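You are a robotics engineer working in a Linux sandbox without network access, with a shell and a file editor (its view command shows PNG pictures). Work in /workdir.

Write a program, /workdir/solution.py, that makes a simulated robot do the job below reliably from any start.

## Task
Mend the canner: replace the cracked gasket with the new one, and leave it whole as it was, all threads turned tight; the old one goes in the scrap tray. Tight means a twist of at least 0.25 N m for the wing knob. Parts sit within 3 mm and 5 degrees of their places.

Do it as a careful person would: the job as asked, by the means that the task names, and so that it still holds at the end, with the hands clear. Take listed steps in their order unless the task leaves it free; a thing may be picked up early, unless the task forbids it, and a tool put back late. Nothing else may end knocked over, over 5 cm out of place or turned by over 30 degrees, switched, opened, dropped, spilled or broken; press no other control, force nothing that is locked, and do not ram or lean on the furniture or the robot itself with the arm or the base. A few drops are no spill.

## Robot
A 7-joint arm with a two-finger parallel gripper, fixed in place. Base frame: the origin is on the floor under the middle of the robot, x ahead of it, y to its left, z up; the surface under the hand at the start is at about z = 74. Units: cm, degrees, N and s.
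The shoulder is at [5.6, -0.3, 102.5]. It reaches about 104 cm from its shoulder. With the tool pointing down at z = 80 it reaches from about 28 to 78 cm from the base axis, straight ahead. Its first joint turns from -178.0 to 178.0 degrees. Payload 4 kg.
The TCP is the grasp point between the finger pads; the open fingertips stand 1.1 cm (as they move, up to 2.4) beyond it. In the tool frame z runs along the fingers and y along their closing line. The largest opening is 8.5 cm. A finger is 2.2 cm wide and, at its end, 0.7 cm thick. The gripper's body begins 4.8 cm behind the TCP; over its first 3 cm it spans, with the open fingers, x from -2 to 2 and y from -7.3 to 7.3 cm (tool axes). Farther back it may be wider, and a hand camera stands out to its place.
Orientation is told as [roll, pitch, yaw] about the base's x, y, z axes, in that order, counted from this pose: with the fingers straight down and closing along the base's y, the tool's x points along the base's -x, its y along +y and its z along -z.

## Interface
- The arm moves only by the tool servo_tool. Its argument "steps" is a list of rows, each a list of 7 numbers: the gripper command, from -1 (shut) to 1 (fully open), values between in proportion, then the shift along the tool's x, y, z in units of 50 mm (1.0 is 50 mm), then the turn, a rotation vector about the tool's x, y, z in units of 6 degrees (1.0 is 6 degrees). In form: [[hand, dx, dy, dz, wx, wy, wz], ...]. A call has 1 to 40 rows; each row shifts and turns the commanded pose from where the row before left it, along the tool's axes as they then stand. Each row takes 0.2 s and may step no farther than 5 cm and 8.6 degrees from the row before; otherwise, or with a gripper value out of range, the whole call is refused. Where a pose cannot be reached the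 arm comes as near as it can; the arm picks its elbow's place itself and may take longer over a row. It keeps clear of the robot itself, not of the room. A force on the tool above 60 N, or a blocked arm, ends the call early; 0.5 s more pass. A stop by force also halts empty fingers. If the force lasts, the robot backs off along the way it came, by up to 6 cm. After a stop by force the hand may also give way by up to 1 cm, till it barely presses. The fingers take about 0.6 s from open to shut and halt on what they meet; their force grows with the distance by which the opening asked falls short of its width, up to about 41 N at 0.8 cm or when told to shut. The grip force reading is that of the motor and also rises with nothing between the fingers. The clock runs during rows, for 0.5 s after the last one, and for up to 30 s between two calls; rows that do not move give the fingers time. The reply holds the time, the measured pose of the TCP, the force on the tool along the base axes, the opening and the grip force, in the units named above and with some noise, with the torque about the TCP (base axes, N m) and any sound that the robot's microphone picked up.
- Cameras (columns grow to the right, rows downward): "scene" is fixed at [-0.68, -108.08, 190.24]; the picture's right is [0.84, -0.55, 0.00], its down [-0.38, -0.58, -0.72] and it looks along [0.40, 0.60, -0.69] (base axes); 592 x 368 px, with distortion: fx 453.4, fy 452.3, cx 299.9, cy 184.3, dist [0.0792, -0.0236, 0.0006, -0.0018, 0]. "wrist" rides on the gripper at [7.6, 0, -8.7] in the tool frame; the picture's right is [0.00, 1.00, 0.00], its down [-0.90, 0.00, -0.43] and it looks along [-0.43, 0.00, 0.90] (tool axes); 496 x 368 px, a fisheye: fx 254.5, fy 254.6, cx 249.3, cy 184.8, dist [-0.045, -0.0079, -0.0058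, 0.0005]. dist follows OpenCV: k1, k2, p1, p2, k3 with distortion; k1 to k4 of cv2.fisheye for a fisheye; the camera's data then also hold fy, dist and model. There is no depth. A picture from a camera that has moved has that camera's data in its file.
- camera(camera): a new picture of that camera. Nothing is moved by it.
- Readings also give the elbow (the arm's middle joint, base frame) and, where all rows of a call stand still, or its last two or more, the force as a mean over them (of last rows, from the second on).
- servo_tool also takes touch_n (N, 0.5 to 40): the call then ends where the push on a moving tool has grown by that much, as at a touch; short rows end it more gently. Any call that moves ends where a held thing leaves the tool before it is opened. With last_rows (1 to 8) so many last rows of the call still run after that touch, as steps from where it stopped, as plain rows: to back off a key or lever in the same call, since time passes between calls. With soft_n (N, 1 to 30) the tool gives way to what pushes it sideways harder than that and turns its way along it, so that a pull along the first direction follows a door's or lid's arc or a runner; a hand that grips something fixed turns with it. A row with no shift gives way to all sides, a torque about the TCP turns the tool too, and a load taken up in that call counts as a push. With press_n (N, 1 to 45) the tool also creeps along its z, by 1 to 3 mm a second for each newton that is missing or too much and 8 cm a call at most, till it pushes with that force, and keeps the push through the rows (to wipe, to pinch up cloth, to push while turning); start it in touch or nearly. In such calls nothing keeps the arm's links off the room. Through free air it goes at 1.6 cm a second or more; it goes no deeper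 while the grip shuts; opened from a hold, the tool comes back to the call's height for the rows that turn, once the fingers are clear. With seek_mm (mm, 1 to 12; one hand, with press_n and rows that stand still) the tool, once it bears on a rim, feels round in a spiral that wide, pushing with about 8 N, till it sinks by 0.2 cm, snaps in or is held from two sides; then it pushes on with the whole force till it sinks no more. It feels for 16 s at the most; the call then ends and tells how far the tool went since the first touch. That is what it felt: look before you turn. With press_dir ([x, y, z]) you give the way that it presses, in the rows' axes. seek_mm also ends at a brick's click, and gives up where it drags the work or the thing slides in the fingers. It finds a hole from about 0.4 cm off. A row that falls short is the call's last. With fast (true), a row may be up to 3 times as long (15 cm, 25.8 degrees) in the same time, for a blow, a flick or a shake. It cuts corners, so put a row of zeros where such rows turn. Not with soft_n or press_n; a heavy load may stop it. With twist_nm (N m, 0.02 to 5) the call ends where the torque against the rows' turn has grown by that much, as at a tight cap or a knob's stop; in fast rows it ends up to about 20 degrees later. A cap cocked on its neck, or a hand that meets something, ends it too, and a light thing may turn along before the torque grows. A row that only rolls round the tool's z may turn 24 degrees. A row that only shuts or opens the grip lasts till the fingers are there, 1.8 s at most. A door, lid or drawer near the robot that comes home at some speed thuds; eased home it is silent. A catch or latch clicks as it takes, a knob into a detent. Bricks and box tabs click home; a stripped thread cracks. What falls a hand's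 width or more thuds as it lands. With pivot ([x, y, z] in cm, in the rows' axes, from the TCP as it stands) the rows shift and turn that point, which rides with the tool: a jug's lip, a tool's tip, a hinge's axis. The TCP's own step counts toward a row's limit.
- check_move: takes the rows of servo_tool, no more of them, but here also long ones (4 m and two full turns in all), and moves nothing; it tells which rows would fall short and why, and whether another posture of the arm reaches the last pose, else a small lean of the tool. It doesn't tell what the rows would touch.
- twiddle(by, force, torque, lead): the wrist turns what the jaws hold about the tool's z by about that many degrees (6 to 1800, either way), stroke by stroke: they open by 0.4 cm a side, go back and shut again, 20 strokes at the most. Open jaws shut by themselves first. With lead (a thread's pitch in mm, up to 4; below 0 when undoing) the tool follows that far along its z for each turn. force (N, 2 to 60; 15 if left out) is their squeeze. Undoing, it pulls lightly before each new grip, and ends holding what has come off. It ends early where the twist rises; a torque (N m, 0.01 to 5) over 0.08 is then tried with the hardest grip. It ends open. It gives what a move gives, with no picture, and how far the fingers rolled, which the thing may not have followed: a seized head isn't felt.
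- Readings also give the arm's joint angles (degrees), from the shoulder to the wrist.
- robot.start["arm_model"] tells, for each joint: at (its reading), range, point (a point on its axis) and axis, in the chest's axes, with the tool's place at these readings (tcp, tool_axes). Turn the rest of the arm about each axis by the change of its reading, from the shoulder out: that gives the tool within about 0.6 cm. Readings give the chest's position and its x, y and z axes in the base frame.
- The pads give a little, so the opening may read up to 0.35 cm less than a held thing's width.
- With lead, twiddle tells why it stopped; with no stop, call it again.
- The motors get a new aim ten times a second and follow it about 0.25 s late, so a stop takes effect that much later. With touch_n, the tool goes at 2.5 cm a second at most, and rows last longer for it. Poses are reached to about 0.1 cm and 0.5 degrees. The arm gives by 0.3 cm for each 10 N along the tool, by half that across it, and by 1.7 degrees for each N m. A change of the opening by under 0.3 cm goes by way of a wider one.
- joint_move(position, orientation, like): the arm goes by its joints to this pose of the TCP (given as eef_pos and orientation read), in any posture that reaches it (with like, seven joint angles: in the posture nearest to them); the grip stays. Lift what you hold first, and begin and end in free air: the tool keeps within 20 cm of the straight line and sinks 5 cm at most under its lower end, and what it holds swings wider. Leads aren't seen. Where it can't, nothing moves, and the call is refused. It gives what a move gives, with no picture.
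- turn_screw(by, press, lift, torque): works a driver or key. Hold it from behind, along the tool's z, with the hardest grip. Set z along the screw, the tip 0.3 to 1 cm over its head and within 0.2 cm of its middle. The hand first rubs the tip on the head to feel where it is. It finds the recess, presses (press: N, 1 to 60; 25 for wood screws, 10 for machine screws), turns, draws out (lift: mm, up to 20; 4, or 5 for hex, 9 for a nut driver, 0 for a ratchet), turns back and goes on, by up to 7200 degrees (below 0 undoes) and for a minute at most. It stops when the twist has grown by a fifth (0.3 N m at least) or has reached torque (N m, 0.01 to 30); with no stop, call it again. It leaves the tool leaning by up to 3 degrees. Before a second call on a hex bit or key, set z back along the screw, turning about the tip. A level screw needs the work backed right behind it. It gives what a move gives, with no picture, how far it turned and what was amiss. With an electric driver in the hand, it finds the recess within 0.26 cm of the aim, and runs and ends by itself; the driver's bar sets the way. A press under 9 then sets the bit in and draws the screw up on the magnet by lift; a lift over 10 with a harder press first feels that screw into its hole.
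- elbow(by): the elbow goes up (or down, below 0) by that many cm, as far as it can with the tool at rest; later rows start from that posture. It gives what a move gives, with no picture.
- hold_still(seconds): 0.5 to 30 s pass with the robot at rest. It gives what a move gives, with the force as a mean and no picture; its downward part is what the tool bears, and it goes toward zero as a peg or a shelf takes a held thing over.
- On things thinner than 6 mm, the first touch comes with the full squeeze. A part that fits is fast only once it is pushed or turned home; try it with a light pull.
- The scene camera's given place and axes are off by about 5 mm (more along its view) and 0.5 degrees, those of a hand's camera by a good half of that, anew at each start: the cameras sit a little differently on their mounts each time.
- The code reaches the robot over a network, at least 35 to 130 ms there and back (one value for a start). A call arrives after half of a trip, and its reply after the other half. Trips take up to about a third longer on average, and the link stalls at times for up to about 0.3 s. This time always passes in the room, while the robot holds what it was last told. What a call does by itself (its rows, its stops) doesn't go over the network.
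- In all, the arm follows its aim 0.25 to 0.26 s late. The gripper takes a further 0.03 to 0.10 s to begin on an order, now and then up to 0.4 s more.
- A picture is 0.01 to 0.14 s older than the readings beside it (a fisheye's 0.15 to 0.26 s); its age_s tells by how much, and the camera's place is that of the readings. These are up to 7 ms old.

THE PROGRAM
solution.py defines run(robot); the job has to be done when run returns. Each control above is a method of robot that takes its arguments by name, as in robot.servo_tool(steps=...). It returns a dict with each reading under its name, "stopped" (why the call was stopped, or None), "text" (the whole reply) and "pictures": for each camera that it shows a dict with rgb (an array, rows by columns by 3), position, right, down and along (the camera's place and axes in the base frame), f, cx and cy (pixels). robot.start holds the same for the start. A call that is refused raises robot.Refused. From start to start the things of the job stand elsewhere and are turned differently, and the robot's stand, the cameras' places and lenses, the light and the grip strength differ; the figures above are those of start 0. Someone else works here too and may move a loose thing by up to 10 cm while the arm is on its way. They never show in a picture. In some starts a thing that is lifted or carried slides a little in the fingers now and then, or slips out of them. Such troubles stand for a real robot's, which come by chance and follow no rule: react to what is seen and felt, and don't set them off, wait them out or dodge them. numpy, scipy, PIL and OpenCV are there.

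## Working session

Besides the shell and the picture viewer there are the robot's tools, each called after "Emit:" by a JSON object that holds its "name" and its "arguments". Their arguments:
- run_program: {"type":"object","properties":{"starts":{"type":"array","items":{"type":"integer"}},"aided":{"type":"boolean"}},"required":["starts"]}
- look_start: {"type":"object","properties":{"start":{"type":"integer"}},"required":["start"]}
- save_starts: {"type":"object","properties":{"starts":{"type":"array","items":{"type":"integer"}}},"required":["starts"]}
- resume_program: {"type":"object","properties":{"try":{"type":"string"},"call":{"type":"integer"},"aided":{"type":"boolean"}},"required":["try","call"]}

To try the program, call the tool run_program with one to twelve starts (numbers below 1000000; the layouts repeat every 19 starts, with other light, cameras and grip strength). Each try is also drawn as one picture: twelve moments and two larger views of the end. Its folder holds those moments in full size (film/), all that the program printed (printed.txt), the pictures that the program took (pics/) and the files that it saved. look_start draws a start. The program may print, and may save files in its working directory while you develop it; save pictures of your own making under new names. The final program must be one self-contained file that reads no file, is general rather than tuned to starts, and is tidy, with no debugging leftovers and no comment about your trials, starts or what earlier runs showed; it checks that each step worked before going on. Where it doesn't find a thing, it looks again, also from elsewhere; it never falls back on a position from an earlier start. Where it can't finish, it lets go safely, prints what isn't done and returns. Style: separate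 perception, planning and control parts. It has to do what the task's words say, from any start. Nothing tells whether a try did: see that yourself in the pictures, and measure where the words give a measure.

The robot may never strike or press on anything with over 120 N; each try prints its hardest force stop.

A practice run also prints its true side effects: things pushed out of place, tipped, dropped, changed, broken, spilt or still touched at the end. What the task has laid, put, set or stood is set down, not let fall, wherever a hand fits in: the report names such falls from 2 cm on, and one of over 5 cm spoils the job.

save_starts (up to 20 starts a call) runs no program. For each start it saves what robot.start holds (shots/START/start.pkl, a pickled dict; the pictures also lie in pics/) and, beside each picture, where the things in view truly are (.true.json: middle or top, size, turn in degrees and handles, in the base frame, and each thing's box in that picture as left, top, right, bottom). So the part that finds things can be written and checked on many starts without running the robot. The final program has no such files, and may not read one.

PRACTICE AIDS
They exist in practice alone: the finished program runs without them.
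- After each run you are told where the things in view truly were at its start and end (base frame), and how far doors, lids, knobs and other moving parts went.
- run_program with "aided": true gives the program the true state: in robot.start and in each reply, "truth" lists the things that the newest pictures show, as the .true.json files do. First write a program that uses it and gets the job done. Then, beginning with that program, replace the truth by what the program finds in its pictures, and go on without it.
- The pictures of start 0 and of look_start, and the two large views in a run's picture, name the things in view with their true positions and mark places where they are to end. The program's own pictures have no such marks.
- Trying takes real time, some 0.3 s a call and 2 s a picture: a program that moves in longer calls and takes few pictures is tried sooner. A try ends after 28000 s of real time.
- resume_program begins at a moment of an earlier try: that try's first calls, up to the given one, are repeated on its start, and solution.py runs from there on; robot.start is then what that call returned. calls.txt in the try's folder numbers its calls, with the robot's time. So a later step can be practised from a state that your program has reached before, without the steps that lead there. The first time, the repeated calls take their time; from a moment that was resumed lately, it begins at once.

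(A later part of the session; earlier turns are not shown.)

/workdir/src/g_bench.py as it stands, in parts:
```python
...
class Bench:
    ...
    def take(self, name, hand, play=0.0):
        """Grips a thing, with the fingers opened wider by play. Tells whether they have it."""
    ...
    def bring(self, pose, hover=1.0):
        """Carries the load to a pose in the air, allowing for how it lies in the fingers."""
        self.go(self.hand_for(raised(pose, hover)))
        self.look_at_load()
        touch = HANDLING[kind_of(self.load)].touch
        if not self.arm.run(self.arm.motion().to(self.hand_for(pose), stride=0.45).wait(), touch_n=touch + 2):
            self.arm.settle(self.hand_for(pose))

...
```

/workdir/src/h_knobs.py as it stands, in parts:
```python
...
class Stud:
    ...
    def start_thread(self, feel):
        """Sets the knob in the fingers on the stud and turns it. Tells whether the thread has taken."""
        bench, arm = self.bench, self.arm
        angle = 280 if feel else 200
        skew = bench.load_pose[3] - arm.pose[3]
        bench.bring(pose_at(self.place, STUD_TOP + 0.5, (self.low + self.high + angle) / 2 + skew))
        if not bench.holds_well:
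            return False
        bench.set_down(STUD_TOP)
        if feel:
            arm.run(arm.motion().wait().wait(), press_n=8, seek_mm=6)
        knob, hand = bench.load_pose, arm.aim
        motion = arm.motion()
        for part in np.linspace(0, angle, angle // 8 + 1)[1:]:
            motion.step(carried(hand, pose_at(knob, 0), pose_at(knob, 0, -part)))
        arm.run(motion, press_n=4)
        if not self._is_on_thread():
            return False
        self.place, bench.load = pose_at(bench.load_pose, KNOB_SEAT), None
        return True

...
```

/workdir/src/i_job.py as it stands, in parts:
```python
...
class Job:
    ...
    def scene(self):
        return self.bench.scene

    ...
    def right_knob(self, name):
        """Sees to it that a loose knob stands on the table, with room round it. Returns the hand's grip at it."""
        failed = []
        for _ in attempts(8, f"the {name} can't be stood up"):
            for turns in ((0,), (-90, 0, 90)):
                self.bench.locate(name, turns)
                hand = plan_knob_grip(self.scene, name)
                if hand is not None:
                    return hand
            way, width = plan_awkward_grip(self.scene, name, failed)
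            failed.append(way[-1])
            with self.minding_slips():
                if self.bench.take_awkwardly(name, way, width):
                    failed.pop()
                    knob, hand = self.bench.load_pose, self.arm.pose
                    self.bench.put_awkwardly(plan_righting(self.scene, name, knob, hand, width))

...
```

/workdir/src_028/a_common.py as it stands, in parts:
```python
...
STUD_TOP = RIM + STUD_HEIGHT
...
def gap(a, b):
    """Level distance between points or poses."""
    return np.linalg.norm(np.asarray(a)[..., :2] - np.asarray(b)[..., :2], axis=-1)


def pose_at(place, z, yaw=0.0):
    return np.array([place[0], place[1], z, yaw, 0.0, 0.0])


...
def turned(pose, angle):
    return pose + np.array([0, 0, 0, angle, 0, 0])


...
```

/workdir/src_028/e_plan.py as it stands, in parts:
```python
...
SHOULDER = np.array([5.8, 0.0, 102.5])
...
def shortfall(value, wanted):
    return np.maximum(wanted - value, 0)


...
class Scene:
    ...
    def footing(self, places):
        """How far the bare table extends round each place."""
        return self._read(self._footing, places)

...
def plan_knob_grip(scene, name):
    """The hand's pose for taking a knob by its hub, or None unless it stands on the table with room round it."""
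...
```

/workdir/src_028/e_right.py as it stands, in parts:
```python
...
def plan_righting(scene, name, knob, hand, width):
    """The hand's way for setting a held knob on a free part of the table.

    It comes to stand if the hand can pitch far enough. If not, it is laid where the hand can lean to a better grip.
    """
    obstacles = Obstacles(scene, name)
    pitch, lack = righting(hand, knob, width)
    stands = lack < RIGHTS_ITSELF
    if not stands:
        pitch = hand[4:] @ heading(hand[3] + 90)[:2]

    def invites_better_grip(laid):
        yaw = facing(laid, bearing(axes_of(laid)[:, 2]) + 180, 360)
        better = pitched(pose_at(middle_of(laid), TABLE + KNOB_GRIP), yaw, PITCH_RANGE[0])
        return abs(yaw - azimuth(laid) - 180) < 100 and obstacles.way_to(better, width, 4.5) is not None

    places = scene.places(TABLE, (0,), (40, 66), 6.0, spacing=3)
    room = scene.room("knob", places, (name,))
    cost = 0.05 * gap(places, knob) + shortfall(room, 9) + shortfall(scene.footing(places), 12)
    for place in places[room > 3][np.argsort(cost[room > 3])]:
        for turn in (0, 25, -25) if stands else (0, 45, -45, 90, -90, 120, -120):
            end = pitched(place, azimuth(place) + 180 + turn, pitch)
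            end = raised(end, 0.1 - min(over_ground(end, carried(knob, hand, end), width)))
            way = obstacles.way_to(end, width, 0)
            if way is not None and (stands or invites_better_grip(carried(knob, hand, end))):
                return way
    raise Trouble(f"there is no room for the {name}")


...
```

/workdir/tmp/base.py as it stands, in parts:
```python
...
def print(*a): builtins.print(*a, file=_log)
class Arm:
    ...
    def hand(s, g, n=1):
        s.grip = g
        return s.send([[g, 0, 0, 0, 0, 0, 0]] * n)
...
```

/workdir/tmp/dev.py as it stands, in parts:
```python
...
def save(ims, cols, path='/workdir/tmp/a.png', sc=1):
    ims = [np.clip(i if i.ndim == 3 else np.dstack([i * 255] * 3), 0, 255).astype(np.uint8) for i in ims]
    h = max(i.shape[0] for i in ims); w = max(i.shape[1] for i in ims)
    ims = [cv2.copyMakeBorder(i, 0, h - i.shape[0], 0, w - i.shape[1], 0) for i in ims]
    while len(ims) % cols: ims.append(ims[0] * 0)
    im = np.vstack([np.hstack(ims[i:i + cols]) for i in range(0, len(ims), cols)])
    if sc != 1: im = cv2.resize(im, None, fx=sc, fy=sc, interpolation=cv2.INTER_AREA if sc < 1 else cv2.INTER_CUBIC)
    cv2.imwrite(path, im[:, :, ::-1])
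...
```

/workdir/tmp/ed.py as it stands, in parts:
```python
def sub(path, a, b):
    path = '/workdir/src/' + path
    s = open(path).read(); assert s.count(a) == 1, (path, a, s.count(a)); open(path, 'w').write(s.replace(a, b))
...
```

```bash
cd /workdir; cat src/f_arm.py; sed -n 1,166p src/a_common.py
```

```text
# =============================================================================
# Control: the arm
# =============================================================================

ROWS_PER_CALL, SHIFT_UNIT, TURN_UNIT, FULL_OPENING = 40, 5.0, 6.0, 8.5
MOST_TURN = 7.5     # in one row
SHUT = 0.0


def tool_step(before, after):
    """The shift and the turn, along the tool's axes, from one pose to the next."""
    axes = axes_of(before) @ TOOL_DOWN
    turn = Rotation.from_matrix(axes.T @ axes_of(after) @ TOOL_DOWN).as_rotvec(degrees=True)
    return axes.T @ (after - before)[:3], turn


def rows_for(change, stride, turn):
    rows = max(np.linalg.norm(change[:3]) / stride, (abs(change[3]) + tilt_of(change)) / turn)
    return max(1, int(np.ceil(rows - 1e-6)))


class Motion:
    """Rows for servo_tool, built on from a commanded pose and opening."""

    def __init__(self, pose, opening):
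        self.pose, self.opening = pose, opening
        self.rows, self.aims = [], []

    def step(self, pose):
        shift, turn = tool_step(self.pose, pose)
        row = np.concatenate([[2 * self.opening / FULL_OPENING - 1], shift / SHIFT_UNIT, turn / TURN_UNIT])
        self.rows.append(np.round(row, 6).tolist())
        self.aims.append((pose, self.opening))
        self.pose = pose
        return self

    def wait(self):
        return self.step(self.pose)

    def fingers(self, opening):
        self.opening = opening
        return self.wait()

    def roll(self, angle, per_row=22.5):
        count = int(np.ceil(abs(angle) / per_row - 1e-6))
        for _ in range(count):
            self.step(turned(self.pose, angle / count))
        return self

    def by(self, change, stride=0.5, turn=MOST_TURN):
        """An even move."""
        count = rows_for(change, stride, turn)
        for _ in range(count):
            self.step(self.pose + change / count)
        return self

    def up(self, dz, stride=0.5):
        return self.by(raised(np.zeros(6), dz), stride)

    def to(self, pose, stride=3.8, turn=MOST_TURN):
        """A straight move that starts and ends gently; the hand leans where it couldn't reach upright."""
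        start, change = self.pose, leaning_out(pose) - self.pose
        if np.abs(np.delete(change, 3)).max() < 1e-3:
            return self.roll(change[3], 2.5 * turn)
        lengths = np.array([0.5] + [1.0] * rows_for(change, 1.2 * stride, 1.2 * turn) + [0.5])
        for part in np.cumsum(lengths) / lengths.sum():
            self.by(leaning_out(start + part * change) - self.pose, 1.2 * stride, MOST_TURN)
        return self


class Arm:
    """Runs motions and keeps the commanded pose (aim) and the latest readings."""

    def __init__(self, robot):
        self.robot, self.optics = robot, Optics()
        self._note(robot.start)
        self.aim, self.asked_opening = self.pose, min(self.opening, FULL_OPENING)

    def _note(self, reply):
        position = np.array(reply["eef_pos"], float)
        axes = Rotation.from_euler("xyz", reply["orientation"], degrees=True).as_matrix()
        self.joints, self.elbow = reply["joint angles"], np.array(reply["elbow"], float)
        self.pose = pose_of(position, axes, azimuth(position) + 180 + self.joints[6])
        self.opening = reply["opening"]
        self.pull = -(reply.get("mean force") or reply["wrist_force"])[2]
        self.twist = reply["ft_torque"][2]

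    def motion(self):
        return Motion(self.aim, self.asked_opening)

    def run(self, motion, **options):
        """Carries out a motion. Tells whether it ended early on what the options ask for."""
        for first in range(0, len(motion.rows), ROWS_PER_CALL):
            rows = motion.rows[first:first + ROWS_PER_CALL]
            reply = self.robot.servo_tool(steps=rows, **options)
            self._note(reply)
            self.aim, self.asked_opening = motion.aims[first + len(rows) - 1]
            stopped = reply["stopped"] or ""
            short = any(key.startswith("out of reach") for key in reply)
            astray = np.abs(self.aim - self.pose) > [2, 2, 2, 8, 8, 8]
            if stopped or short or astray.any() or "press_n" in options:
                self.aim = self.pose
            if "left the tool" in stopped:
                raise Dropped()
            if "blocked" in stopped or "limit" in stopped:
                raise Trouble(f"the arm met something ({stopped})")
            if short:
                raise FellShort("a pose is out of the arm's reach")
            if stopped:
                return True
        return False

    def swing(self, pose):
        """Goes by the joints to a pose high above the table, in the posture with most play in each joint."""
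        pose = leaning_out(pose)
        angles = Rotation.from_matrix(axes_of(pose)).as_euler("xyz", degrees=True)
        posture = [azimuth(pose), 20, 0, 70, 0, 85, pose[3] - azimuth(pose) - 180]
        reply = self.robot.joint_move(position=pose[:3].tolist(), orientation=angles.tolist(),
                                      like=np.round(posture, 1).tolist())
        self._note(reply)
        if reply["stopped"]:
            self.aim = self.pose
            raise Trouble(f"the arm met something ({reply['stopped']})")
        self.aim = unwound(pose, self.pose[3])

    @property
    def is_wound_up(self):
        """Whether the first joint points far from the hand, so that it may run into its end."""
        return abs(self.joints[0] - azimuth(self.pose)) > 75

    def raise_elbow(self):
        """Brings back an elbow that has wandered to one side."""
        if abs((self.elbow - SHOULDER) @ heading(azimuth(self.pose) + 90)) > 16:
            self._note(self.robot.elbow(by=20))

    def follow(self, poses, opening=None, stride=3.8, turn=MOST_TURN):
        motion = self.motion()
        if opening is not None:
            motion.opening = opening
        for pose in poses:
            if not np.allclose(leaning_out(pose), motion.pose, atol=0.02):
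                motion.to(pose, stride, turn).wait()
        self.run(motion.wait())

    def settle(self, pose, tolerance=0.07, tries=3):
        """Takes out what friction in the joints leaves between the hand and a pose."""
        for _ in range(tries):
            error = pose - self.pose
            if np.linalg.norm(error[:3]) < tolerance and abs(error[3]) < 0.25:
                return
            self.run(self.motion().by(np.clip(error, -1, 1) * [0.7, 0.7, 0.7, 1, 0, 0]))

    def fingers(self, opening):
        self.run(self.motion().fingers(opening))

    def lower(self, z, touch, stride=0.3):
        """Goes down to a height. Tells whether it touched something on the way."""
        return self.run(self.motion().up(z - self.pose[2], stride), touch_n=touch)

    def look(self):
        return View(self.robot.camera(camera="wrist")["pictures"]["wrist"], self.optics, self.pose, self.opening)
"""Replaces the cracked gasket of a pressure canner.

The canner is drawn within reach by its handle, the three wing knobs are run off,
the lid is set aside and the gaskets are exchanged. Then it is all put together
again, tightened by feel, and the canner is slid back to where it stood.

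Lengths are in cm and angles in degrees. A pose is [x, y, z, yaw, lean_x, lean_y]
in the base frame: a turn about z, followed by a lean given as a rotation vector.
"""
import copy
import itertools
from collections import namedtuple
from contextlib import contextmanager, suppress
from functools import partial

import cv2
import numpy as np
from scipy.spatial.transform import Rotation

# =============================================================================
# Dimensions and geometry
# =============================================================================

TABLE = 74.0

RIM_HEIGHT = 13.5           # the pot's rim above the table
POT_RADIUS = 11.8
STUD_CIRCLE = 13.4
STUD_ANGLES = (90, 210, 330)  # counted from the lid's handle
STUD_HEIGHT = 3.1           # above the rim

RING_INNER, RING_OUTER, RING_HEIGHT = 10.3, 11.3, 1.2
RING_RADIUS, RING_WIDTH = (RING_INNER + RING_OUTER) / 2, RING_OUTER - RING_INNER

FLANGE_RADIUS, FLANGE_HEIGHT = 11.8, 0.9
HANDLE_HEIGHT = 8.5

HUB_RADIUS, HUB_HEIGHT, BORE_RADIUS = 1.2, 1.2, 0.48
WING_REACH, KNOB_HEIGHT = 2.5, 2.8
PITCH = 0.15
KNOBS = ("first knob", "second knob", "third knob")     # in the order of the studs

TRAY_HALF, TRAY_FLOOR, TRAY_HEIGHT = 13.5, 0.4, 2.2

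RIM = TABLE + RIM_HEIGHT
LID_SEAT = RIM + RING_HEIGHT
KNOB_SEAT = LID_SEAT + FLANGE_HEIGHT
STUD_TOP = RIM + STUD_HEIGHT

# Height of the TCP over a thing's foot when the thing is taken.
LID_GRIP, RING_GRIP, KNOB_GRIP = 7.05, 2.7, 2.65

UP = np.array([0.0, 0.0, 1.0])
TOOL_DOWN = np.diag([-1.0, 1.0, -1.0])


class Trouble(Exception):
    """A step of the job can't be brought to its end."""


class FellShort(Trouble):
    """The arm hasn't reached a pose."""


class Dropped(Exception):
    """What was held has left the fingers."""


def attempts(count, failure):
    """Counts the tries at something, and gives up after the last."""
    yield from range(count)
    raise Trouble(failure)


def wrap(angle, period=360):
    return (angle + period / 2) % period - period / 2


def heading(angle):
    """Level unit vectors at the given angles."""
    a = np.radians(angle)
    return np.stack([np.cos(a), np.sin(a), np.zeros_like(a)], -1)


def bearing(vector):
    return np.degrees(np.arctan2(vector[..., 1], vector[..., 0]))


def gap(a, b):
    """Level distance between points or poses."""
    return np.linalg.norm(np.asarray(a)[..., :2] - np.asarray(b)[..., :2], axis=-1)


def pose_at(place, z, yaw=0.0):
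    return np.array([place[0], place[1], z, yaw, 0.0, 0.0])


def raised(pose, dz):
    return pose + np.array([0, 0, dz, 0, 0, 0])


def turned(pose, angle):
    return pose + np.array([0, 0, 0, angle, 0, 0])


def unwound(pose, yaw):
    """The same pose, with whole turns added that bring it nearest to a yaw."""
    return turned(pose, 360 * np.round((yaw - pose[3]) / 360))


def rotation(vector):
    return cv2.Rodrigues(np.radians(np.asarray(vector, float)))[0]


def axes_of(pose):
    return rotation([pose[4], pose[5], 0]) @ rotation([0, 0, pose[3]])


def pose_of(position, axes, yaw_near):
    yaw = np.degrees(np.arctan2(axes[1, 0] - axes[0, 1], axes[0, 0] + axes[1, 1]))
    lean = Rotation.from_matrix(axes @ rotation([0, 0, -yaw])).as_rotvec(degrees=True)
    return np.array([*position, yaw_near + wrap(yaw - yaw_near), lean[0], lean[1]])


def placed(pose, points):
    """Points of a thing's own frame, in the base frame."""
    return np.asarray(points, float) @ axes_of(pose).T + pose[:3]


def carried(thing, hand_before, hand_after):
    """The pose of a thing that has moved along with the hand."""
    turn = axes_of(hand_after) @ axes_of(hand_before).T
    position = hand_after[:3] + turn @ (thing[:3] - hand_before[:3])
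    return pose_of(position, turn @ axes_of(thing), thing[3] + hand_after[3] - hand_before[3])


def twisted(pose, pivot, turn, shift=0.0):
    """The pose, turned about a point by a rotation vector, and shifted."""
    turn = rotation(turn)
    return pose_of(pivot + shift + turn @ (pose[:3] - pivot), turn @ axes_of(pose), pose[3])


def tilt_of(pose):
    return np.linalg.norm(pose[4:])


def lies_on_pot(pose):
    return pose[2] > RIM - 1.5


def studs_of(canner):
    return [canner[:3] + STUD_CIRCLE * heading(canner[3] + a) for a in STUD_ANGLES]


def box(xs, ys, zs):
    return np.array(list(itertools.product(xs, ys, zs)), float)


def circle(radius, z, count):
    return radius * heading(np.arange(count) * 360 / count) + z * UP


def fingertip_depth(opening):
    """How far the fingertips stand beyond the TCP."""
    return 2.37 - 1.27 * (opening / 8.5) ** 2
```

```bash
cd /workdir; cp -r src src_030; PYTHONPATH=tmp python3 - <<'EOF'
from ed import *
import inspect
print(inspect.getsource(sub))
EOF
grep -n "def find_held" -A32 src/d_things.py; cat build.sh
```

```text
def sub(path, a, b):
    path = '/workdir/src/' + path
    s = open(path).read(); assert s.count(a) == 1, (path, a, s.count(a)); open(path, 'w').write(s.replace(a, b))

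335:def find_held_knob(view, expected):
336-    along_pads = np.concatenate([axes_of(view.hand)[:, 0], np.zeros(3)])
337-    square_on = turned(expected, wrap(view.hand[3] - expected[3], 180))
338-    guesses = [turned(square_on + shift * along_pads, skew)
339-               for shift in np.linspace(-0.9, 0.9, 13) for skew in range(-24, 25, 8)]
340-    pose, match = fit_knob([view], guesses, [0.15 * along_pads, KNOB_MOVES[5]])
341-    return turned(pose, expected[3] - pose[3]) if match > 0.38 else None
342-
343-
344:def find_held(name, view, expected):
345-    """The pose of the thing in the fingers."""
346-    if name in KNOBS:
347-        return find_held_knob(view, expected)
348-    if name in COLOURS:
349-        fit = fit_level_or_leaning([view], RING_OUTLINE, class_edge(COLOURS[name]), expected, (0.5, 0.5, 0.2, 0, 2, 2))
350-    else:
351-        fit = fit_outline([view], LID_OUTLINE, metal_edge, expected, (0.5, 0.5, 0.2, 1, 1, 1), (0.9, 0.6, 0.4, 0.25))
352-    return fit.pose if fit.support > 0.3 else None
353-
354-
355-def calibrate_camera(views, lid):
356-    """Fits the camera's mount to views of the seated lid from several sides. Returns the lid's pose."""
357-    return fit_outline(views, LID_OUTLINE, metal_edge, pose_at(lid, LID_SEAT, lid[3]), (1, 1, 0, 4, 0, 0),
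358-                       (0.9, 0.7, 0.5, 0.3, 0.2, 0.2), np.array([0.3, 0.3, 0.3, 0.4, 0.4, 0.4])).pose
359-
360-
361-def hull_of(mask):
362-    hull = cv2.convexHull(cv2.findNonZero(mask.astype(np.uint8)))
363-    return cv2.fillConvexPoly(np.zeros(mask.shape, np.uint8), hull, 1)
364-
365-
366-def opened(mask, size):
367-    """The mask without its parts that are narrower than size."""
368-    return cv2.morphologyEx(mask.astype(np.uint8), cv2.MORPH_OPEN, np.ones((size, size), np.uint8))
369-
370-
371-def bare_table(views, grid, canner, flat_things, before):
372-    """Which points of a 1 cm grid are table top with nothing on it but the things of the job.
373-
374-    flat_things lists the discs (x, y, radius) that they cover. What the canner hides is as it was before.
375-    """
376-    points = grid + TABLE * UP
#!/bin/bash
# build.sh [dev [extra file]]
cd /workdir
cat src/[a-z]_*.py > solution.py
if [ "$1" = dev ]; then cat tmp/trace.py >> solution.py; [ -n "$2" ] && cat "$2" >> solution.py; fi
python3 -c "import ast,sys; ast.parse(open('solution.py').read())" && wc -l solution.py
```

```bash
cd /workdir; PYTHONPATH=tmp python3 - <<'EOF'
from ed import *
sub('i_job.py', """        hand = plan_knob_grip(self.scene, name)
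        return hand is not None and self.bench.take(name, hand)
""", """        hand = plan_knob_grip(self.scene, name)
        if hand is None:
            return False
        self.things[name] = turned(knob, hand[3] - knob[3])     # it is the same after half a turn
        return self.bench.take(name, hand)
""")
sub('e_right.py', """    cost = 0.05 * gap(places, knob) + shortfall(room, 9) + shortfall(scene.footing(places), 12)
""", """    cramped = shortfall(gap(places, SHOULDER), 40 + pitch / 4)
    cost = 0.05 * gap(places, knob) + shortfall(room, 9) + shortfall(scene.footing(places), 12) + cramped
""")
sub('h_knobs.py', """        bench.bring(pose_at(self.place, STUD_TOP + 0.5, (self.low + self.high + angle) / 2 + skew))
""", """        bench.bring(pose_at(self.place, STUD_TOP + 0.5, (self.low + self.high + angle) / 2 + skew), hover=2.3)
""")
EOF
./build.sh; python3 tmp/names.py; diff -r src src_030
```

```text
2193 solution.py
unused ['_', 'filled', 'run']
unused methods []
long lines []
diff -r src/e_right.py src_030/e_right.py
140,141c140
<     cramped = shortfall(gap(places, SHOULDER), 40 + pitch / 4)
<     cost = 0.05 * gap(places, knob) + shortfall(room, 9) + shortfall(scene.footing(places), 12) + cramped
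---
>     cost = 0.05 * gap(places, knob) + shortfall(room, 9) + shortfall(scene.footing(places), 12)
diff -r src/h_knobs.py src_030/h_knobs.py
66c66
<         bench.bring(pose_at(self.place, STUD_TOP + 0.5, (self.low + self.high + angle) / 2 + skew), hover=2.3)
---
>         bench.bring(pose_at(self.place, STUD_TOP + 0.5, (self.low + self.high + angle) / 2 + skew))
diff -r src/i_job.py src_030/i_job.py
117,120c117
<         if hand is None:
<             return False
<         self.things[name] = turned(knob, hand[3] - knob[3])     # it is the same after half a turn
<         return self.bench.take(name, hand)
---
>         return hand is not None and self.bench.take(name, hand)
```

Emit:
{"name": "run_program", "arguments": {"starts": [124,125,126,127,128,129,130,131,132,133,134,135], "aided": false}}

```text
start 124: the program ran to its end; ended at 1456 s after 570 calls; force stops 0; side effects: none; picture: runs/031_start124/film.png
truly, at the start (base frame, cm): canner pot middle [70.2, -1.8, 82.3], turned -60.0 degrees; gasket middle [41.2, 33.1, 74.6], turned -163.0 degrees; canner lid middle [70.2, -1.7, 92.9], turned -60.0 degrees; wing knob middle [80.5, 4.2, 91.0], turned -60.0 degrees; wing knob middle [57.3, 4.2, 91.0], turned -60.0 degrees; wing knob middle [68.9, -15.9, 91.0], turned -60.0 degrees; cracked gasket middle [68.9, -2.5, 88.1], turned -60.0 degrees; canner scrap top [40.6, -41.0, 74.4], turned -97.0 degrees
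truly, at the end (base frame, cm): canner pot middle [70.2, -1.9, 82.3], turned -60.0 degrees; canner lid middle [70.3, -1.8, 92.9], turned -60.0 degrees; wing knob middle [80.5, 4.1, 91.0], turned 56.0 degrees; wing knob middle [57.3, 4.1, 91.0], turned 53.0 degrees; wing knob middle [68.9, -16.0, 91.0], turned 43.0 degrees; cracked gasket middle [40.6, -40.9, 75.0], turned -81.0 degrees; canner scrap top [40.6, -41.0, 74.4], turned -97.0 degrees
The gasket is replaced, the knobs are tight and the canner is back in its place.

start 125: the program ran to its end; ended at 1464 s after 582 calls; force stops 0; side effects: none; picture: runs/031_start125/film.png
truly, at the start (base frame, cm): canner pot middle [71.1, -1.3, 82.3], turned -92.0 degrees; gasket middle [39.2, 25.1, 74.6], turned 52.0 degrees; canner lid middle [71.1, -1.3, 92.9], turned -92.0 degrees; wing knob middle [83.0, -1.7, 91.0], turned -92.0 degrees; wing knob middle [63.3, 10.6, 91.0], turned -92.0 degrees; wing knob middle [62.5, -12.6, 91.0], turned -92.0 degrees; cracked gasket middle [69.6, -1.2, 88.1], turned -92.0 degrees; canner scrap top [47.3, -43.0, 74.4], turned -111.0 degrees
truly, at the end (base frame, cm): canner pot middle [71.2, -1.4, 82.3], turned -92.0 degrees; gasket middle [69.7, -1.4, 88.1], turned 32.0 degrees; canner lid middle [71.2, -1.3, 92.9], turned -92.0 degrees; wing knob middle [83.1, -1.9, 91.0], turned 34.0 degrees; wing knob middle [63.5, 10.5, 91.0], turned 31.0 degrees; wing knob middle [62.5, -12.6, 91.0], turned 22.0 degrees; cracked gasket middle [47.3, -43.0, 75.0], turned -82.0 degrees; canner scrap top [47.3, -43.0, 74.4], turned -111.0 degrees
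The gasket is replaced, the knobs are tight and the canner is back in its place.

start 126: the program ran to its end; ended at 1513 s after 576 calls; force stops 0; side effects: none; picture: runs/031_start126/film.png
truly, at the start (base frame, cm): canner pot middle [69.3, 3.5, 82.3], turned -85.0 degrees; gasket middle [38.3, 7.3, 74.6], turned -72.0 degrees; canner lid middle [69.3, 3.5, 92.9], turned -85.0 degrees; wing knob middle [81.1, 4.6, 91.0], turned -85.0 degrees; wing knob middle [60.0, 14.3, 91.0], turned -85.0 degrees; wing knob middle [62.2, -8.8, 91.0], turned -85.0 degrees; cracked gasket middle [67.8, 3.4, 88.1], turned -85.0 degrees; canner scrap top [41.0, -46.2, 74.4], turned -108.0 degrees
truly, at the end (base frame, cm): canner pot middle [69.2, 3.5, 82.3], turned -85.0 degrees; gasket middle [67.8, 3.4, 88.1], turned -93.0 degrees; canner lid middle [69.3, 3.5, 92.9], turned -85.0 degrees; wing knob middle [81.1, 4.5, 91.0], turned 35.0 degrees; wing knob middle [60.1, 14.3, 91.0], turned 39.0 degrees; wing knob middle [62.1, -8.8, 91.0], turned 11.0 degrees; cracked gasket middle [41.0, -46.2, 75.0], turned -86.0 degrees; canner scrap top [41.0, -46.2, 74.4], turned -108.0 degrees
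The gasket is replaced, the knobs are tight and the canner is back in its place.

start 127: the program ran to its end; ended at 1428 s after 556 calls; force stops 0; side effects: none; picture: runs/031_start127/film.png
truly, at the start (base frame, cm): canner pot middle [68.5, -20.8, 82.3], turned -95.0 degrees; gasket middle [38.2, -11.2, 74.6], turned -73.0 degrees; canner lid middle [68.6, -20.7, 92.9], turned -95.0 degrees; wing knob middle [80.4, -21.8, 91.0], turned -95.0 degrees; wing knob middle [61.4, -8.5, 91.0], turned -95.0 degrees; wing knob middle [59.4, -31.6, 91.0], turned -95.0 degrees; cracked gasket middle [67.1, -20.6, 88.1], turned -95.0 degrees; canner scrap top [44.5, -61.7, 74.4], turned -104.0 degrees
truly, at the end (base frame, cm): canner pot middle [68.6, -20.7, 82.3], turned -95.0 degrees; gasket middle [67.1, -20.7, 88.1], turned -35.0 degrees; canner lid middle [68.6, -20.8, 92.9], turned -95.0 degrees; wing knob middle [80.5, -21.8, 91.0], turned 54.0 degrees; wing knob middle [61.5, -8.4, 91.0], turned -112.0 degrees; wing knob middle [59.4, -31.5, 91.0], turned 52.0 degrees; cracked gasket middle [44.7, -61.7, 75.0], turned 114.0 degrees; canner scrap top [44.5, -61.7, 74.4], turned -104.0 degrees
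The gasket is replaced, the knobs are tight and the canner is back in its place.

start 128: the program ran to its end; ended at 1463 s after 576 calls; force stops 0; side effects: none; picture: runs/031_start128/film.png
truly, at the start (base frame, cm): canner pot middle [73.0, -1.6, 82.3], turned -74.0 degrees; gasket middle [41.1, 8.4, 74.6], turned -91.0 degrees; canner lid middle [73.1, -1.5, 92.9], turned -74.0 degrees; wing knob middle [84.5, 1.6, 91.0], turned -74.0 degrees; wing knob middle [62.0, 7.4, 91.0], turned -74.0 degrees; wing knob middle [68.3, -14.9, 91.0], turned -74.0 degrees; cracked gasket middle [71.6, -2.0, 88.1], turned -74.0 degrees; canner scrap top [44.9, -41.3, 74.4], turned -86.0 degrees
truly, at the end (base frame, cm): canner pot middle [73.0, -1.5, 82.3], turned -75.0 degrees; gasket middle [71.6, -1.9, 88.1], turned -142.0 degrees; canner lid middle [73.0, -1.5, 92.9], turned -75.0 degrees; wing knob middle [84.5, 1.6, 91.0], turned 19.0 degrees; wing knob middle [62.1, 7.5, 91.0], turned 17.0 degrees; wing knob middle [68.2, -14.9, 91.0], turned 7.0 degrees; cracked gasket middle [45.0, -41.3, 75.0], turned -64.0 degrees; canner scrap top [44.9, -41.3, 74.4], turned -86.0 degrees
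The gasket is replaced, the knobs are tight and the canner is back in its place.

start 129: the program ran to its end; ended at 1622 s after 617 calls; force stops 0; side effects: none; picture: runs/031_start129/film.png
truly, at the start (base frame, cm): canner pot middle [73.5, -13.5, 82.3], turned -113.0 degrees; gasket middle [40.5, -1.3, 74.6], turned 103.0 degrees; canner lid middle [73.5, -13.5, 92.9], turned -113.0 degrees; wing knob middle [84.4, -18.2, 91.0], turned -113.0 degrees; wing knob middle [70.5, 0.4, 91.0], turned -113.0 degrees; wing knob middle [61.3, -20.9, 91.0], turned -113.0 degrees; cracked gasket middle [72.1, -12.9, 88.1], turned -113.0 degrees; canner scrap top [40.3, -50.3, 74.4], turned -82.0 degrees
truly, at the end (base frame, cm): canner pot middle [73.6, -13.4, 82.3], turned -113.0 degrees; gasket middle [72.2, -12.9, 88.1], turned 122.0 degrees; canner lid middle [73.5, -13.5, 92.9], turned -113.0 degrees; wing knob middle [84.5, -18.1, 91.0], turned 158.0 degrees; wing knob middle [70.5, 0.4, 91.0], turned -100.0 degrees; wing knob middle [61.5, -20.9, 91.0], turned -131.0 degrees; cracked gasket middle [40.4, -50.1, 75.0], turned 117.0 degrees; canner scrap top [40.3, -50.3, 74.4], turned -82.0 degrees
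The gasket is replaced, the knobs are tight and the canner is back in its place.

start 130: the program ran to its end; ended at 1613 s after 615 calls; force stops 0; side effects: none; picture: runs/031_start130/film.png
truly, at the start (base frame, cm): canner pot middle [74.0, -5.8, 82.3], turned -42.0 degrees; gasket middle [38.6, -12.9, 74.6], turned 79.0 degrees; canner lid middle [74.0, -5.8, 92.9], turned -42.0 degrees; wing knob middle [81.9, 3.0, 91.0], turned -42.0 degrees; wing knob middle [59.8, -4.1, 91.0], turned -42.0 degrees; wing knob middle [77.1, -19.7, 91.0], turned -42.0 degrees; cracked gasket middle [72.9, -7.0, 88.1], turned -42.0 degrees; canner scrap top [38.3, -44.0, 74.4], turned -85.0 degrees
truly, at the end (base frame, cm): canner pot middle [74.0, -5.8, 82.3], turned -42.0 degrees; gasket middle [73.1, -6.9, 88.1], turned 91.0 degrees; canner lid middle [74.0, -5.8, 92.9], turned -42.0 degrees; wing knob middle [82.0, 3.1, 91.0], turned 60.0 degrees; wing knob middle [59.9, -4.1, 91.0], turned 48.0 degrees; wing knob middle [77.2, -19.6, 91.0], turned 35.0 degrees; cracked gasket middle [38.4, -44.0, 75.0], turned -92.0 degrees; canner scrap top [38.3, -44.0, 74.4], turned -85.0 degrees
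The gasket is replaced, the knobs are tight and the canner is back in its place.

start 131: the program ran to its end; ended at 1493 s after 592 calls; force stops 0; side effects: none; picture: runs/031_start131/film.png
truly, at the start (base frame, cm): canner pot middle [70.9, -1.2, 82.3], turned -80.0 degrees; gasket middle [40.6, 10.1, 74.6], turned 97.0 degrees; canner lid middle [70.9, -1.2, 92.9], turned -80.0 degrees; wing knob middle [82.6, 0.8, 91.0], turned -80.0 degrees; wing knob middle [60.8, 8.8, 91.0], turned -80.0 degrees; wing knob middle [64.8, -14.1, 91.0], turned -80.0 degrees; cracked gasket middle [69.4, -1.5, 88.1], turned -80.0 degrees; canner scrap top [52.8, -49.2, 74.4], turned -73.0 degrees
truly, at the end (base frame, cm): canner pot middle [70.9, -1.3, 82.3], turned -80.0 degrees; gasket middle [69.4, -1.4, 88.1], turned 67.0 degrees; canner lid middle [71.0, -1.2, 92.9], turned -80.0 degrees; wing knob middle [82.6, 0.8, 91.0], turned 28.0 degrees; wing knob middle [60.8, 8.7, 91.0], turned 69.0 degrees; wing knob middle [64.8, -14.1, 91.0], turned 46.0 degrees; cracked gasket middle [53.0, -49.3, 75.0], turned -131.0 degrees; canner scrap top [52.8, -49.2, 74.4], turned -73.0 degrees
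The gasket is replaced, the knobs are tight and the canner is back in its place.

start 132: the program ran to its end; ended at 1495 s after 591 calls; force stops 0; side effects: none; picture: runs/031_start132/film.png
truly, at the start (base frame, cm): canner pot middle [74.4, 3.2, 82.3], turned -113.0 degrees; gasket middle [41.6, 15.4, 74.6], turned -172.0 degrees; canner lid middle [74.5, 3.2, 92.9], turned -113.0 degrees; wing knob middle [85.4, -1.4, 91.0], turned -113.0 degrees; wing knob middle [71.4, 17.1, 91.0], turned -113.0 degrees; wing knob middle [62.4, -4.3, 91.0], turned -113.0 degrees; cracked gasket middle [73.0, 3.8, 88.1], turned -113.0 degrees; canner scrap top [43.6, -34.2, 74.4], turned -90.0 degrees
truly, at the end (base frame, cm): canner pot middle [74.5, 3.2, 82.3], turned -113.0 degrees; gasket middle [73.1, 3.7, 88.1], turned -163.0 degrees; canner lid middle [74.5, 3.2, 92.9], turned -113.0 degrees; wing knob middle [85.5, -1.4, 91.0], turned 40.0 degrees; wing knob middle [71.4, 17.0, 91.0], turned -128.0 degrees; wing knob middle [62.4, -4.4, 91.0], turned 33.0 degrees; cracked gasket middle [43.6, -34.3, 75.0], turned -152.0 degrees; canner scrap top [43.6, -34.2, 74.4], turned -90.0 degrees
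The gasket is replaced, the knobs are tight and the canner is back in its place.

start 133: the program ran to its end; ended at 1530 s after 593 calls; force stops 0; side effects: none; picture: runs/031_start133/film.png
truly, at the start (base frame, cm): canner pot middle [75.1, -3.7, 82.3], turned -66.0 degrees; gasket middle [41.5, 3.2, 74.6], turned -163.0 degrees; canner lid middle [75.1, -3.7, 92.9], turned -66.0 degrees; wing knob middle [85.9, 1.2, 91.0], turned -66.0 degrees; wing knob middle [62.8, 3.5, 91.0], turned -66.0 degrees; wing knob middle [72.4, -17.7, 91.0], turned -66.0 degrees; cracked gasket middle [73.7, -4.3, 88.1], turned -66.0 degrees; canner scrap top [42.6, -47.9, 74.4], turned -90.0 degrees
truly, at the end (base frame, cm): canner pot middle [75.2, -3.8, 82.3], turned -66.0 degrees; gasket middle [73.9, -4.5, 88.1], turned -125.0 degrees; canner lid middle [75.2, -3.7, 92.9], turned -66.0 degrees; wing knob middle [86.1, 1.1, 91.0], turned 70.0 degrees; wing knob middle [63.0, 3.5, 91.0], turned 136.0 degrees; wing knob middle [72.5, -17.7, 91.0], turned 77.0 degrees; cracked gasket middle [42.9, -47.8, 75.0], turned -117.0 degrees; canner scrap top [42.6, -47.9, 74.4], turned -90.0 degrees
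The gasket is replaced, the knobs are tight and the canner is back in its place.

start 134: the program ran to its end; ended at 1561 s after 599 calls; force stops 0; side effects: none; picture: runs/031_start134/film.png
truly, at the start (base frame, cm): canner pot middle [72.4, -10.1, 82.3], turned -85.0 degrees; gasket middle [41.1, 3.5, 74.6], turned -108.0 degrees; canner lid middle [72.5, -10.1, 92.9], turned -85.0 degrees; wing knob middle [84.3, -9.0, 91.0], turned -85.0 degrees; wing knob middle [63.2, 0.7, 91.0], turned -85.0 degrees; wing knob middle [65.3, -22.4, 91.0], turned -85.0 degrees; cracked gasket middle [70.9, -10.2, 88.1], turned -85.0 degrees; canner scrap top [40.9, -54.2, 74.4], turned -87.0 degrees
truly, at the end (base frame, cm): canner pot middle [72.5, -10.1, 82.3], turned -84.0 degrees; canner lid middle [72.4, -10.1, 92.9], turned -84.0 degrees; wing knob middle [84.3, -8.9, 91.0], turned -100.0 degrees; wing knob middle [63.2, 0.7, 91.0], turned -89.0 degrees; wing knob middle [65.5, -22.4, 91.0], turned 61.0 degrees; cracked gasket middle [41.1, -54.3, 75.0], turned -105.0 degrees; canner scrap top [41.0, -54.2, 74.4], turned -87.0 degrees
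The gasket is replaced, the knobs are tight and the canner is back in its place.

start 135: the program ran to its end; ended at 1581 s after 658 calls; force stops 0; side effects: none; picture: runs/031_start135/film.png
truly, at the start (base frame, cm): canner pot middle [70.8, 17.1, 82.3], turned -95.0 degrees; gasket middle [40.8, 4.2, 74.6], turned -174.0 degrees; canner lid middle [70.9, 17.1, 92.9], turned -95.0 degrees; wing knob middle [82.7, 16.1, 91.0], turned -95.0 degrees; wing knob middle [63.6, 29.3, 91.0], turned -95.0 degrees; wing knob middle [61.7, 6.2, 91.0], turned -95.0 degrees; cracked gasket middle [69.3, 17.2, 88.1], turned -95.0 degrees; canner scrap top [39.6, -43.3, 74.4], turned -88.0 degrees
truly, at the end (base frame, cm): canner pot middle [70.9, 17.2, 82.3], turned -95.0 degrees; gasket middle [69.4, 17.2, 88.1], turned -153.0 degrees; canner lid middle [70.8, 17.1, 92.9], turned -95.0 degrees; wing knob middle [82.8, 16.2, 91.0], turned -106.0 degrees; wing knob middle [63.7, 29.4, 91.0], turned -102.0 degrees; wing knob middle [61.8, 6.3, 91.0], turned -106.0 degrees; cracked gasket middle [39.6, -43.4, 75.0], turned -163.0 degrees; canner scrap top [39.6, -43.3, 74.4], turned -88.0 degrees
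The gasket is replaced, the knobs are tight and the canner is back in its place.
```

```bash
cd /workdir; cp -r src src_031; cp solution.py tmp/solution_031.py; ls runs/031_start124 runs/031_start124/film; ls runs/031_start124/pics | wc -l; sed -n 1,12p runs/031_start124/calls.txt | cut -c1-250; for s in $(seq 124 135); do echo == $s; grep -ci "left the tool\|thud" runs/031_start$s/calls.txt; cat runs/031_start$s/printed.txt | tail -3; done
python3 - <<'EOF'
import numpy as np
d={125:((71.2,-1.4,-92),(69.7,-1.4)),126:((69.2,3.5,-85),(67.8,3.4)),127:((68.6,-20.7,-95),(67.1,-20.7)),128:((73.0,-1.5,-75),(71.6,-1.9)),129:((73.6,-13.4,-113),(72.2,-12.9)),130:((74.0,-5.8,-42),(73.1,-6.9)),131:((70.9,-1.3,-80),(69.4,-1.4)),132:((74.5,3.2,-113),(73.1,3.7)),133:((75.2,-3.8,-66),(73.9,-4.5)),135:((70.9,17.2,-95),(69.4,17.2))}
for s,((x,y,a),g) in d.items():
    ax=np.array([x,y])-1.5*np.array([np.cos(np.radians(a+90)),np.sin(np.radians(a+90))])
    print(s, round(10*np.linalg.norm(ax-g),1),'mm')
EOF
```

```text
runs/031_start124:
calls.txt
film
film.png
pics
printed.txt
solution.py

runs/031_start124/film:
00_0s.png
01_52s.png
02_100s.png
03_176s.png
04_251s.png
05_349s.png
06_491s.png
07_679s.png
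08_888s.png
09_1103s.png
10_1293s.png
11_1456s.png
188
1 0.8 s servo_tool
2 11.0 s joint_move
3 11.0 s camera
4 14.3 s joint_move
5 14.4 s camera
6 17.4 s joint_move
7 17.4 s camera
8 19.6 s joint_move
9 19.6 s camera
10 22.5 s servo_tool
11 25.6 s joint_move
12 27.4 s servo_tool
== 124
0
The gasket is replaced, the knobs are tight and the canner is back in its place.
== 125
0
The gasket is replaced, the knobs are tight and the canner is back in its place.
== 126
0
The gasket is replaced, the knobs are tight and the canner is back in its place.
== 127
0
The gasket is replaced, the knobs are tight and the canner is back in its place.
== 128
0
The gasket is replaced, the knobs are tight and the canner is back in its place.
== 129
0
The gasket is replaced, the knobs are tight and the canner is back in its place.
== 130
0
The gasket is replaced, the knobs are tight and the canner is back in its place.
== 131
0
The gasket is replaced, the knobs are tight and the canner is back in its place.
== 132
0
The gasket is replaced, the knobs are tight and the canner is back in its place.
== 133
0
The gasket is replaced, the knobs are tight and the canner is back in its place.
== 134
0
The gasket is replaced, the knobs are tight and the canner is back in its place.
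== 135
0
The gasket is replaced, the knobs are tight and the canner is back in its place.
125 0.5 mm
126 1.0 mm
127 1.3 mm
128 0.5 mm
129 0.9 mm
130 1.0 mm
131 1.6 mm
132 0.9 mm
133 1.1 mm
135 1.3 mm
```

View /workdir/runs/031_start124/film.png

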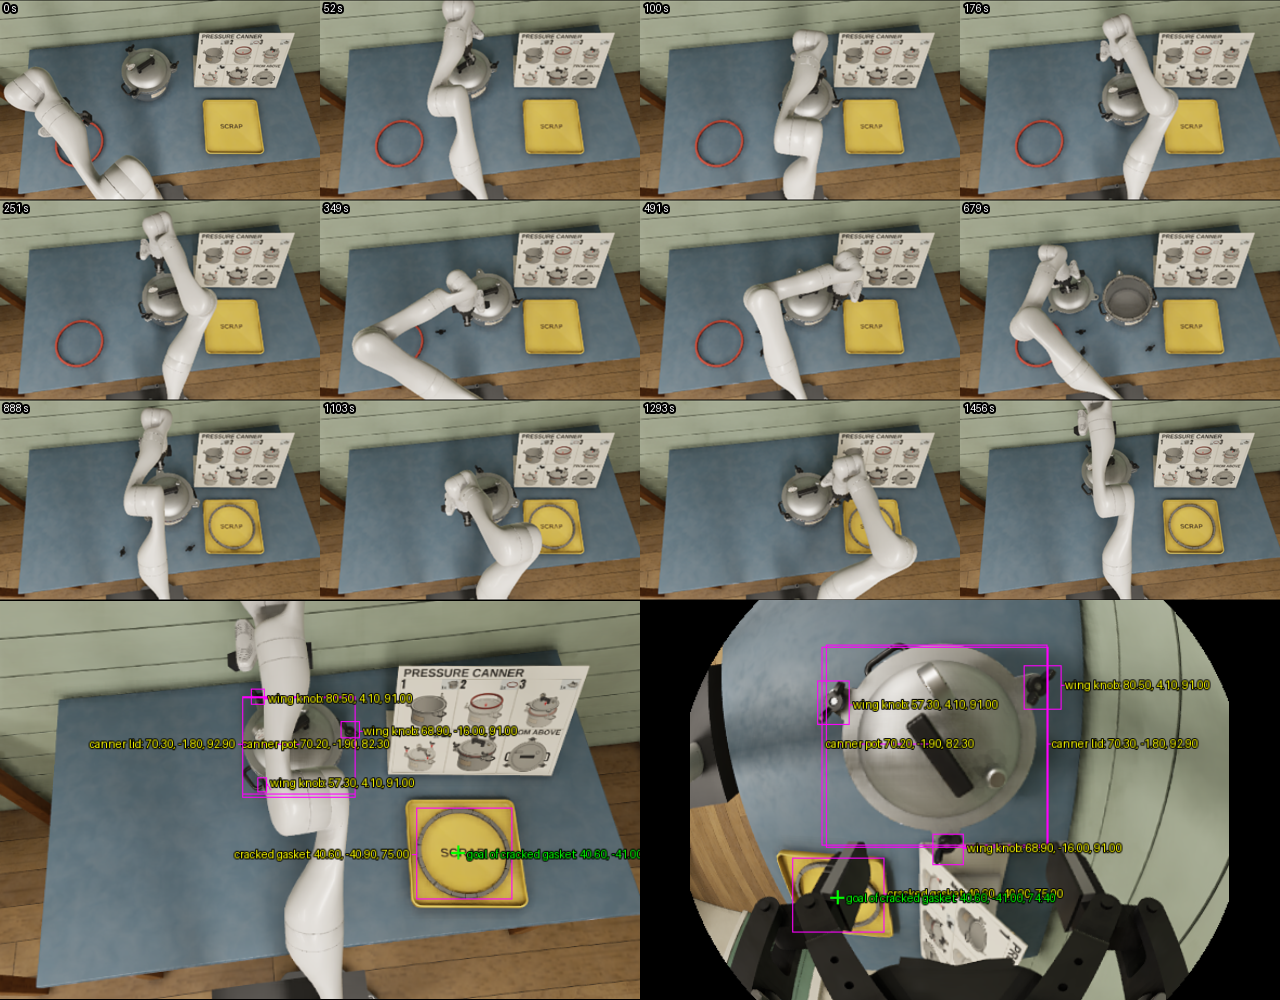

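View /workdir/runs/031_start134/film.png

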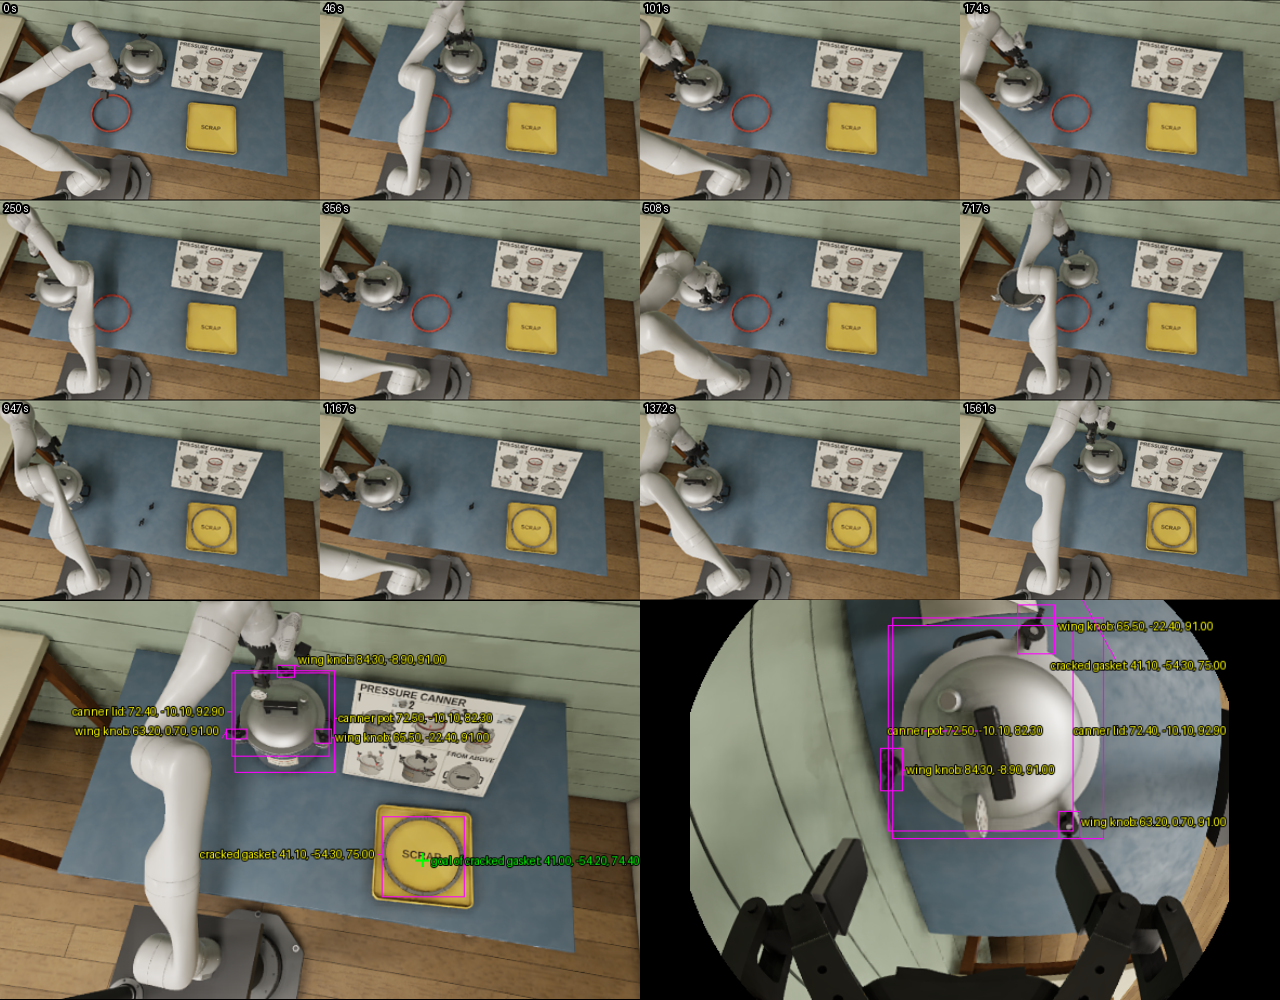

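```bash
cd /workdir; ls runs/031_start124/pics | head -6; cat runs/031_start124/pics/$(ls runs/031_start124/pics | grep json | sed -n 20p) | head -c 900; echo; cat > tmp/sheet.py <<'EOF'
import sys, glob, os
from PIL import Image, ImageDraw
run, lo, hi, out = sys.argv[1], int(sys.argv[2]), int(sys.argv[3]), sys.argv[4]
fs = sorted(glob.glob(f'runs/{run}/pics/*wrist.png'))
print(len(fs))
fs = fs[lo:hi]
W, H = 248, 184
cols = 7
rows = (len(fs) + cols - 1) // cols
S = Image.new('RGB', (W * cols, H * rows))
for i, f in enumerate(fs):
    im = Image.open(f).convert('RGB').resize((W, H))
    ImageDraw.Draw(im).text((3, 3), os.path.basename(f)[:4], fill=(255, 255, 0))
    S.paste(im, (W * (i % cols), H * (i // cols)))
S.save(out)
EOF
for s in $(seq 124 135); do echo -n "$s: "; ls runs/031_start$s/pics/*wrist.png | wc -l; done
python3 tmp/sheet.py 031_start124 42 70 tmp/sheet124.png; python3 tmp/sheet.py 031_start134 44 72 tmp/sheet134.png
```

```text
000_scene.json
000_scene.png
000_wrist.json
000_wrist.png
004_wrist.json
004_wrist.png
{"position": [49.18, 30.87, 130.96], "right": [-0.0043, -1.0, -0.0024], "down": [-1.0, 0.0043, 0.0071], "along": [-0.0071, 0.0024, -1.0], "f": 254.5, "cx": 249.3, "cy": 184.8, "fy": 254.6, "dist": [-0.045, -0.0079, -0.0058, 0.0005], "model": "fisheye", "age_s": 0.202}
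124: 93
125: 95
126: 95
127: 88
128: 96
129: 93
130: 99
131: 93
132: 101
133: 94
134: 97
135: 101
93
97
```

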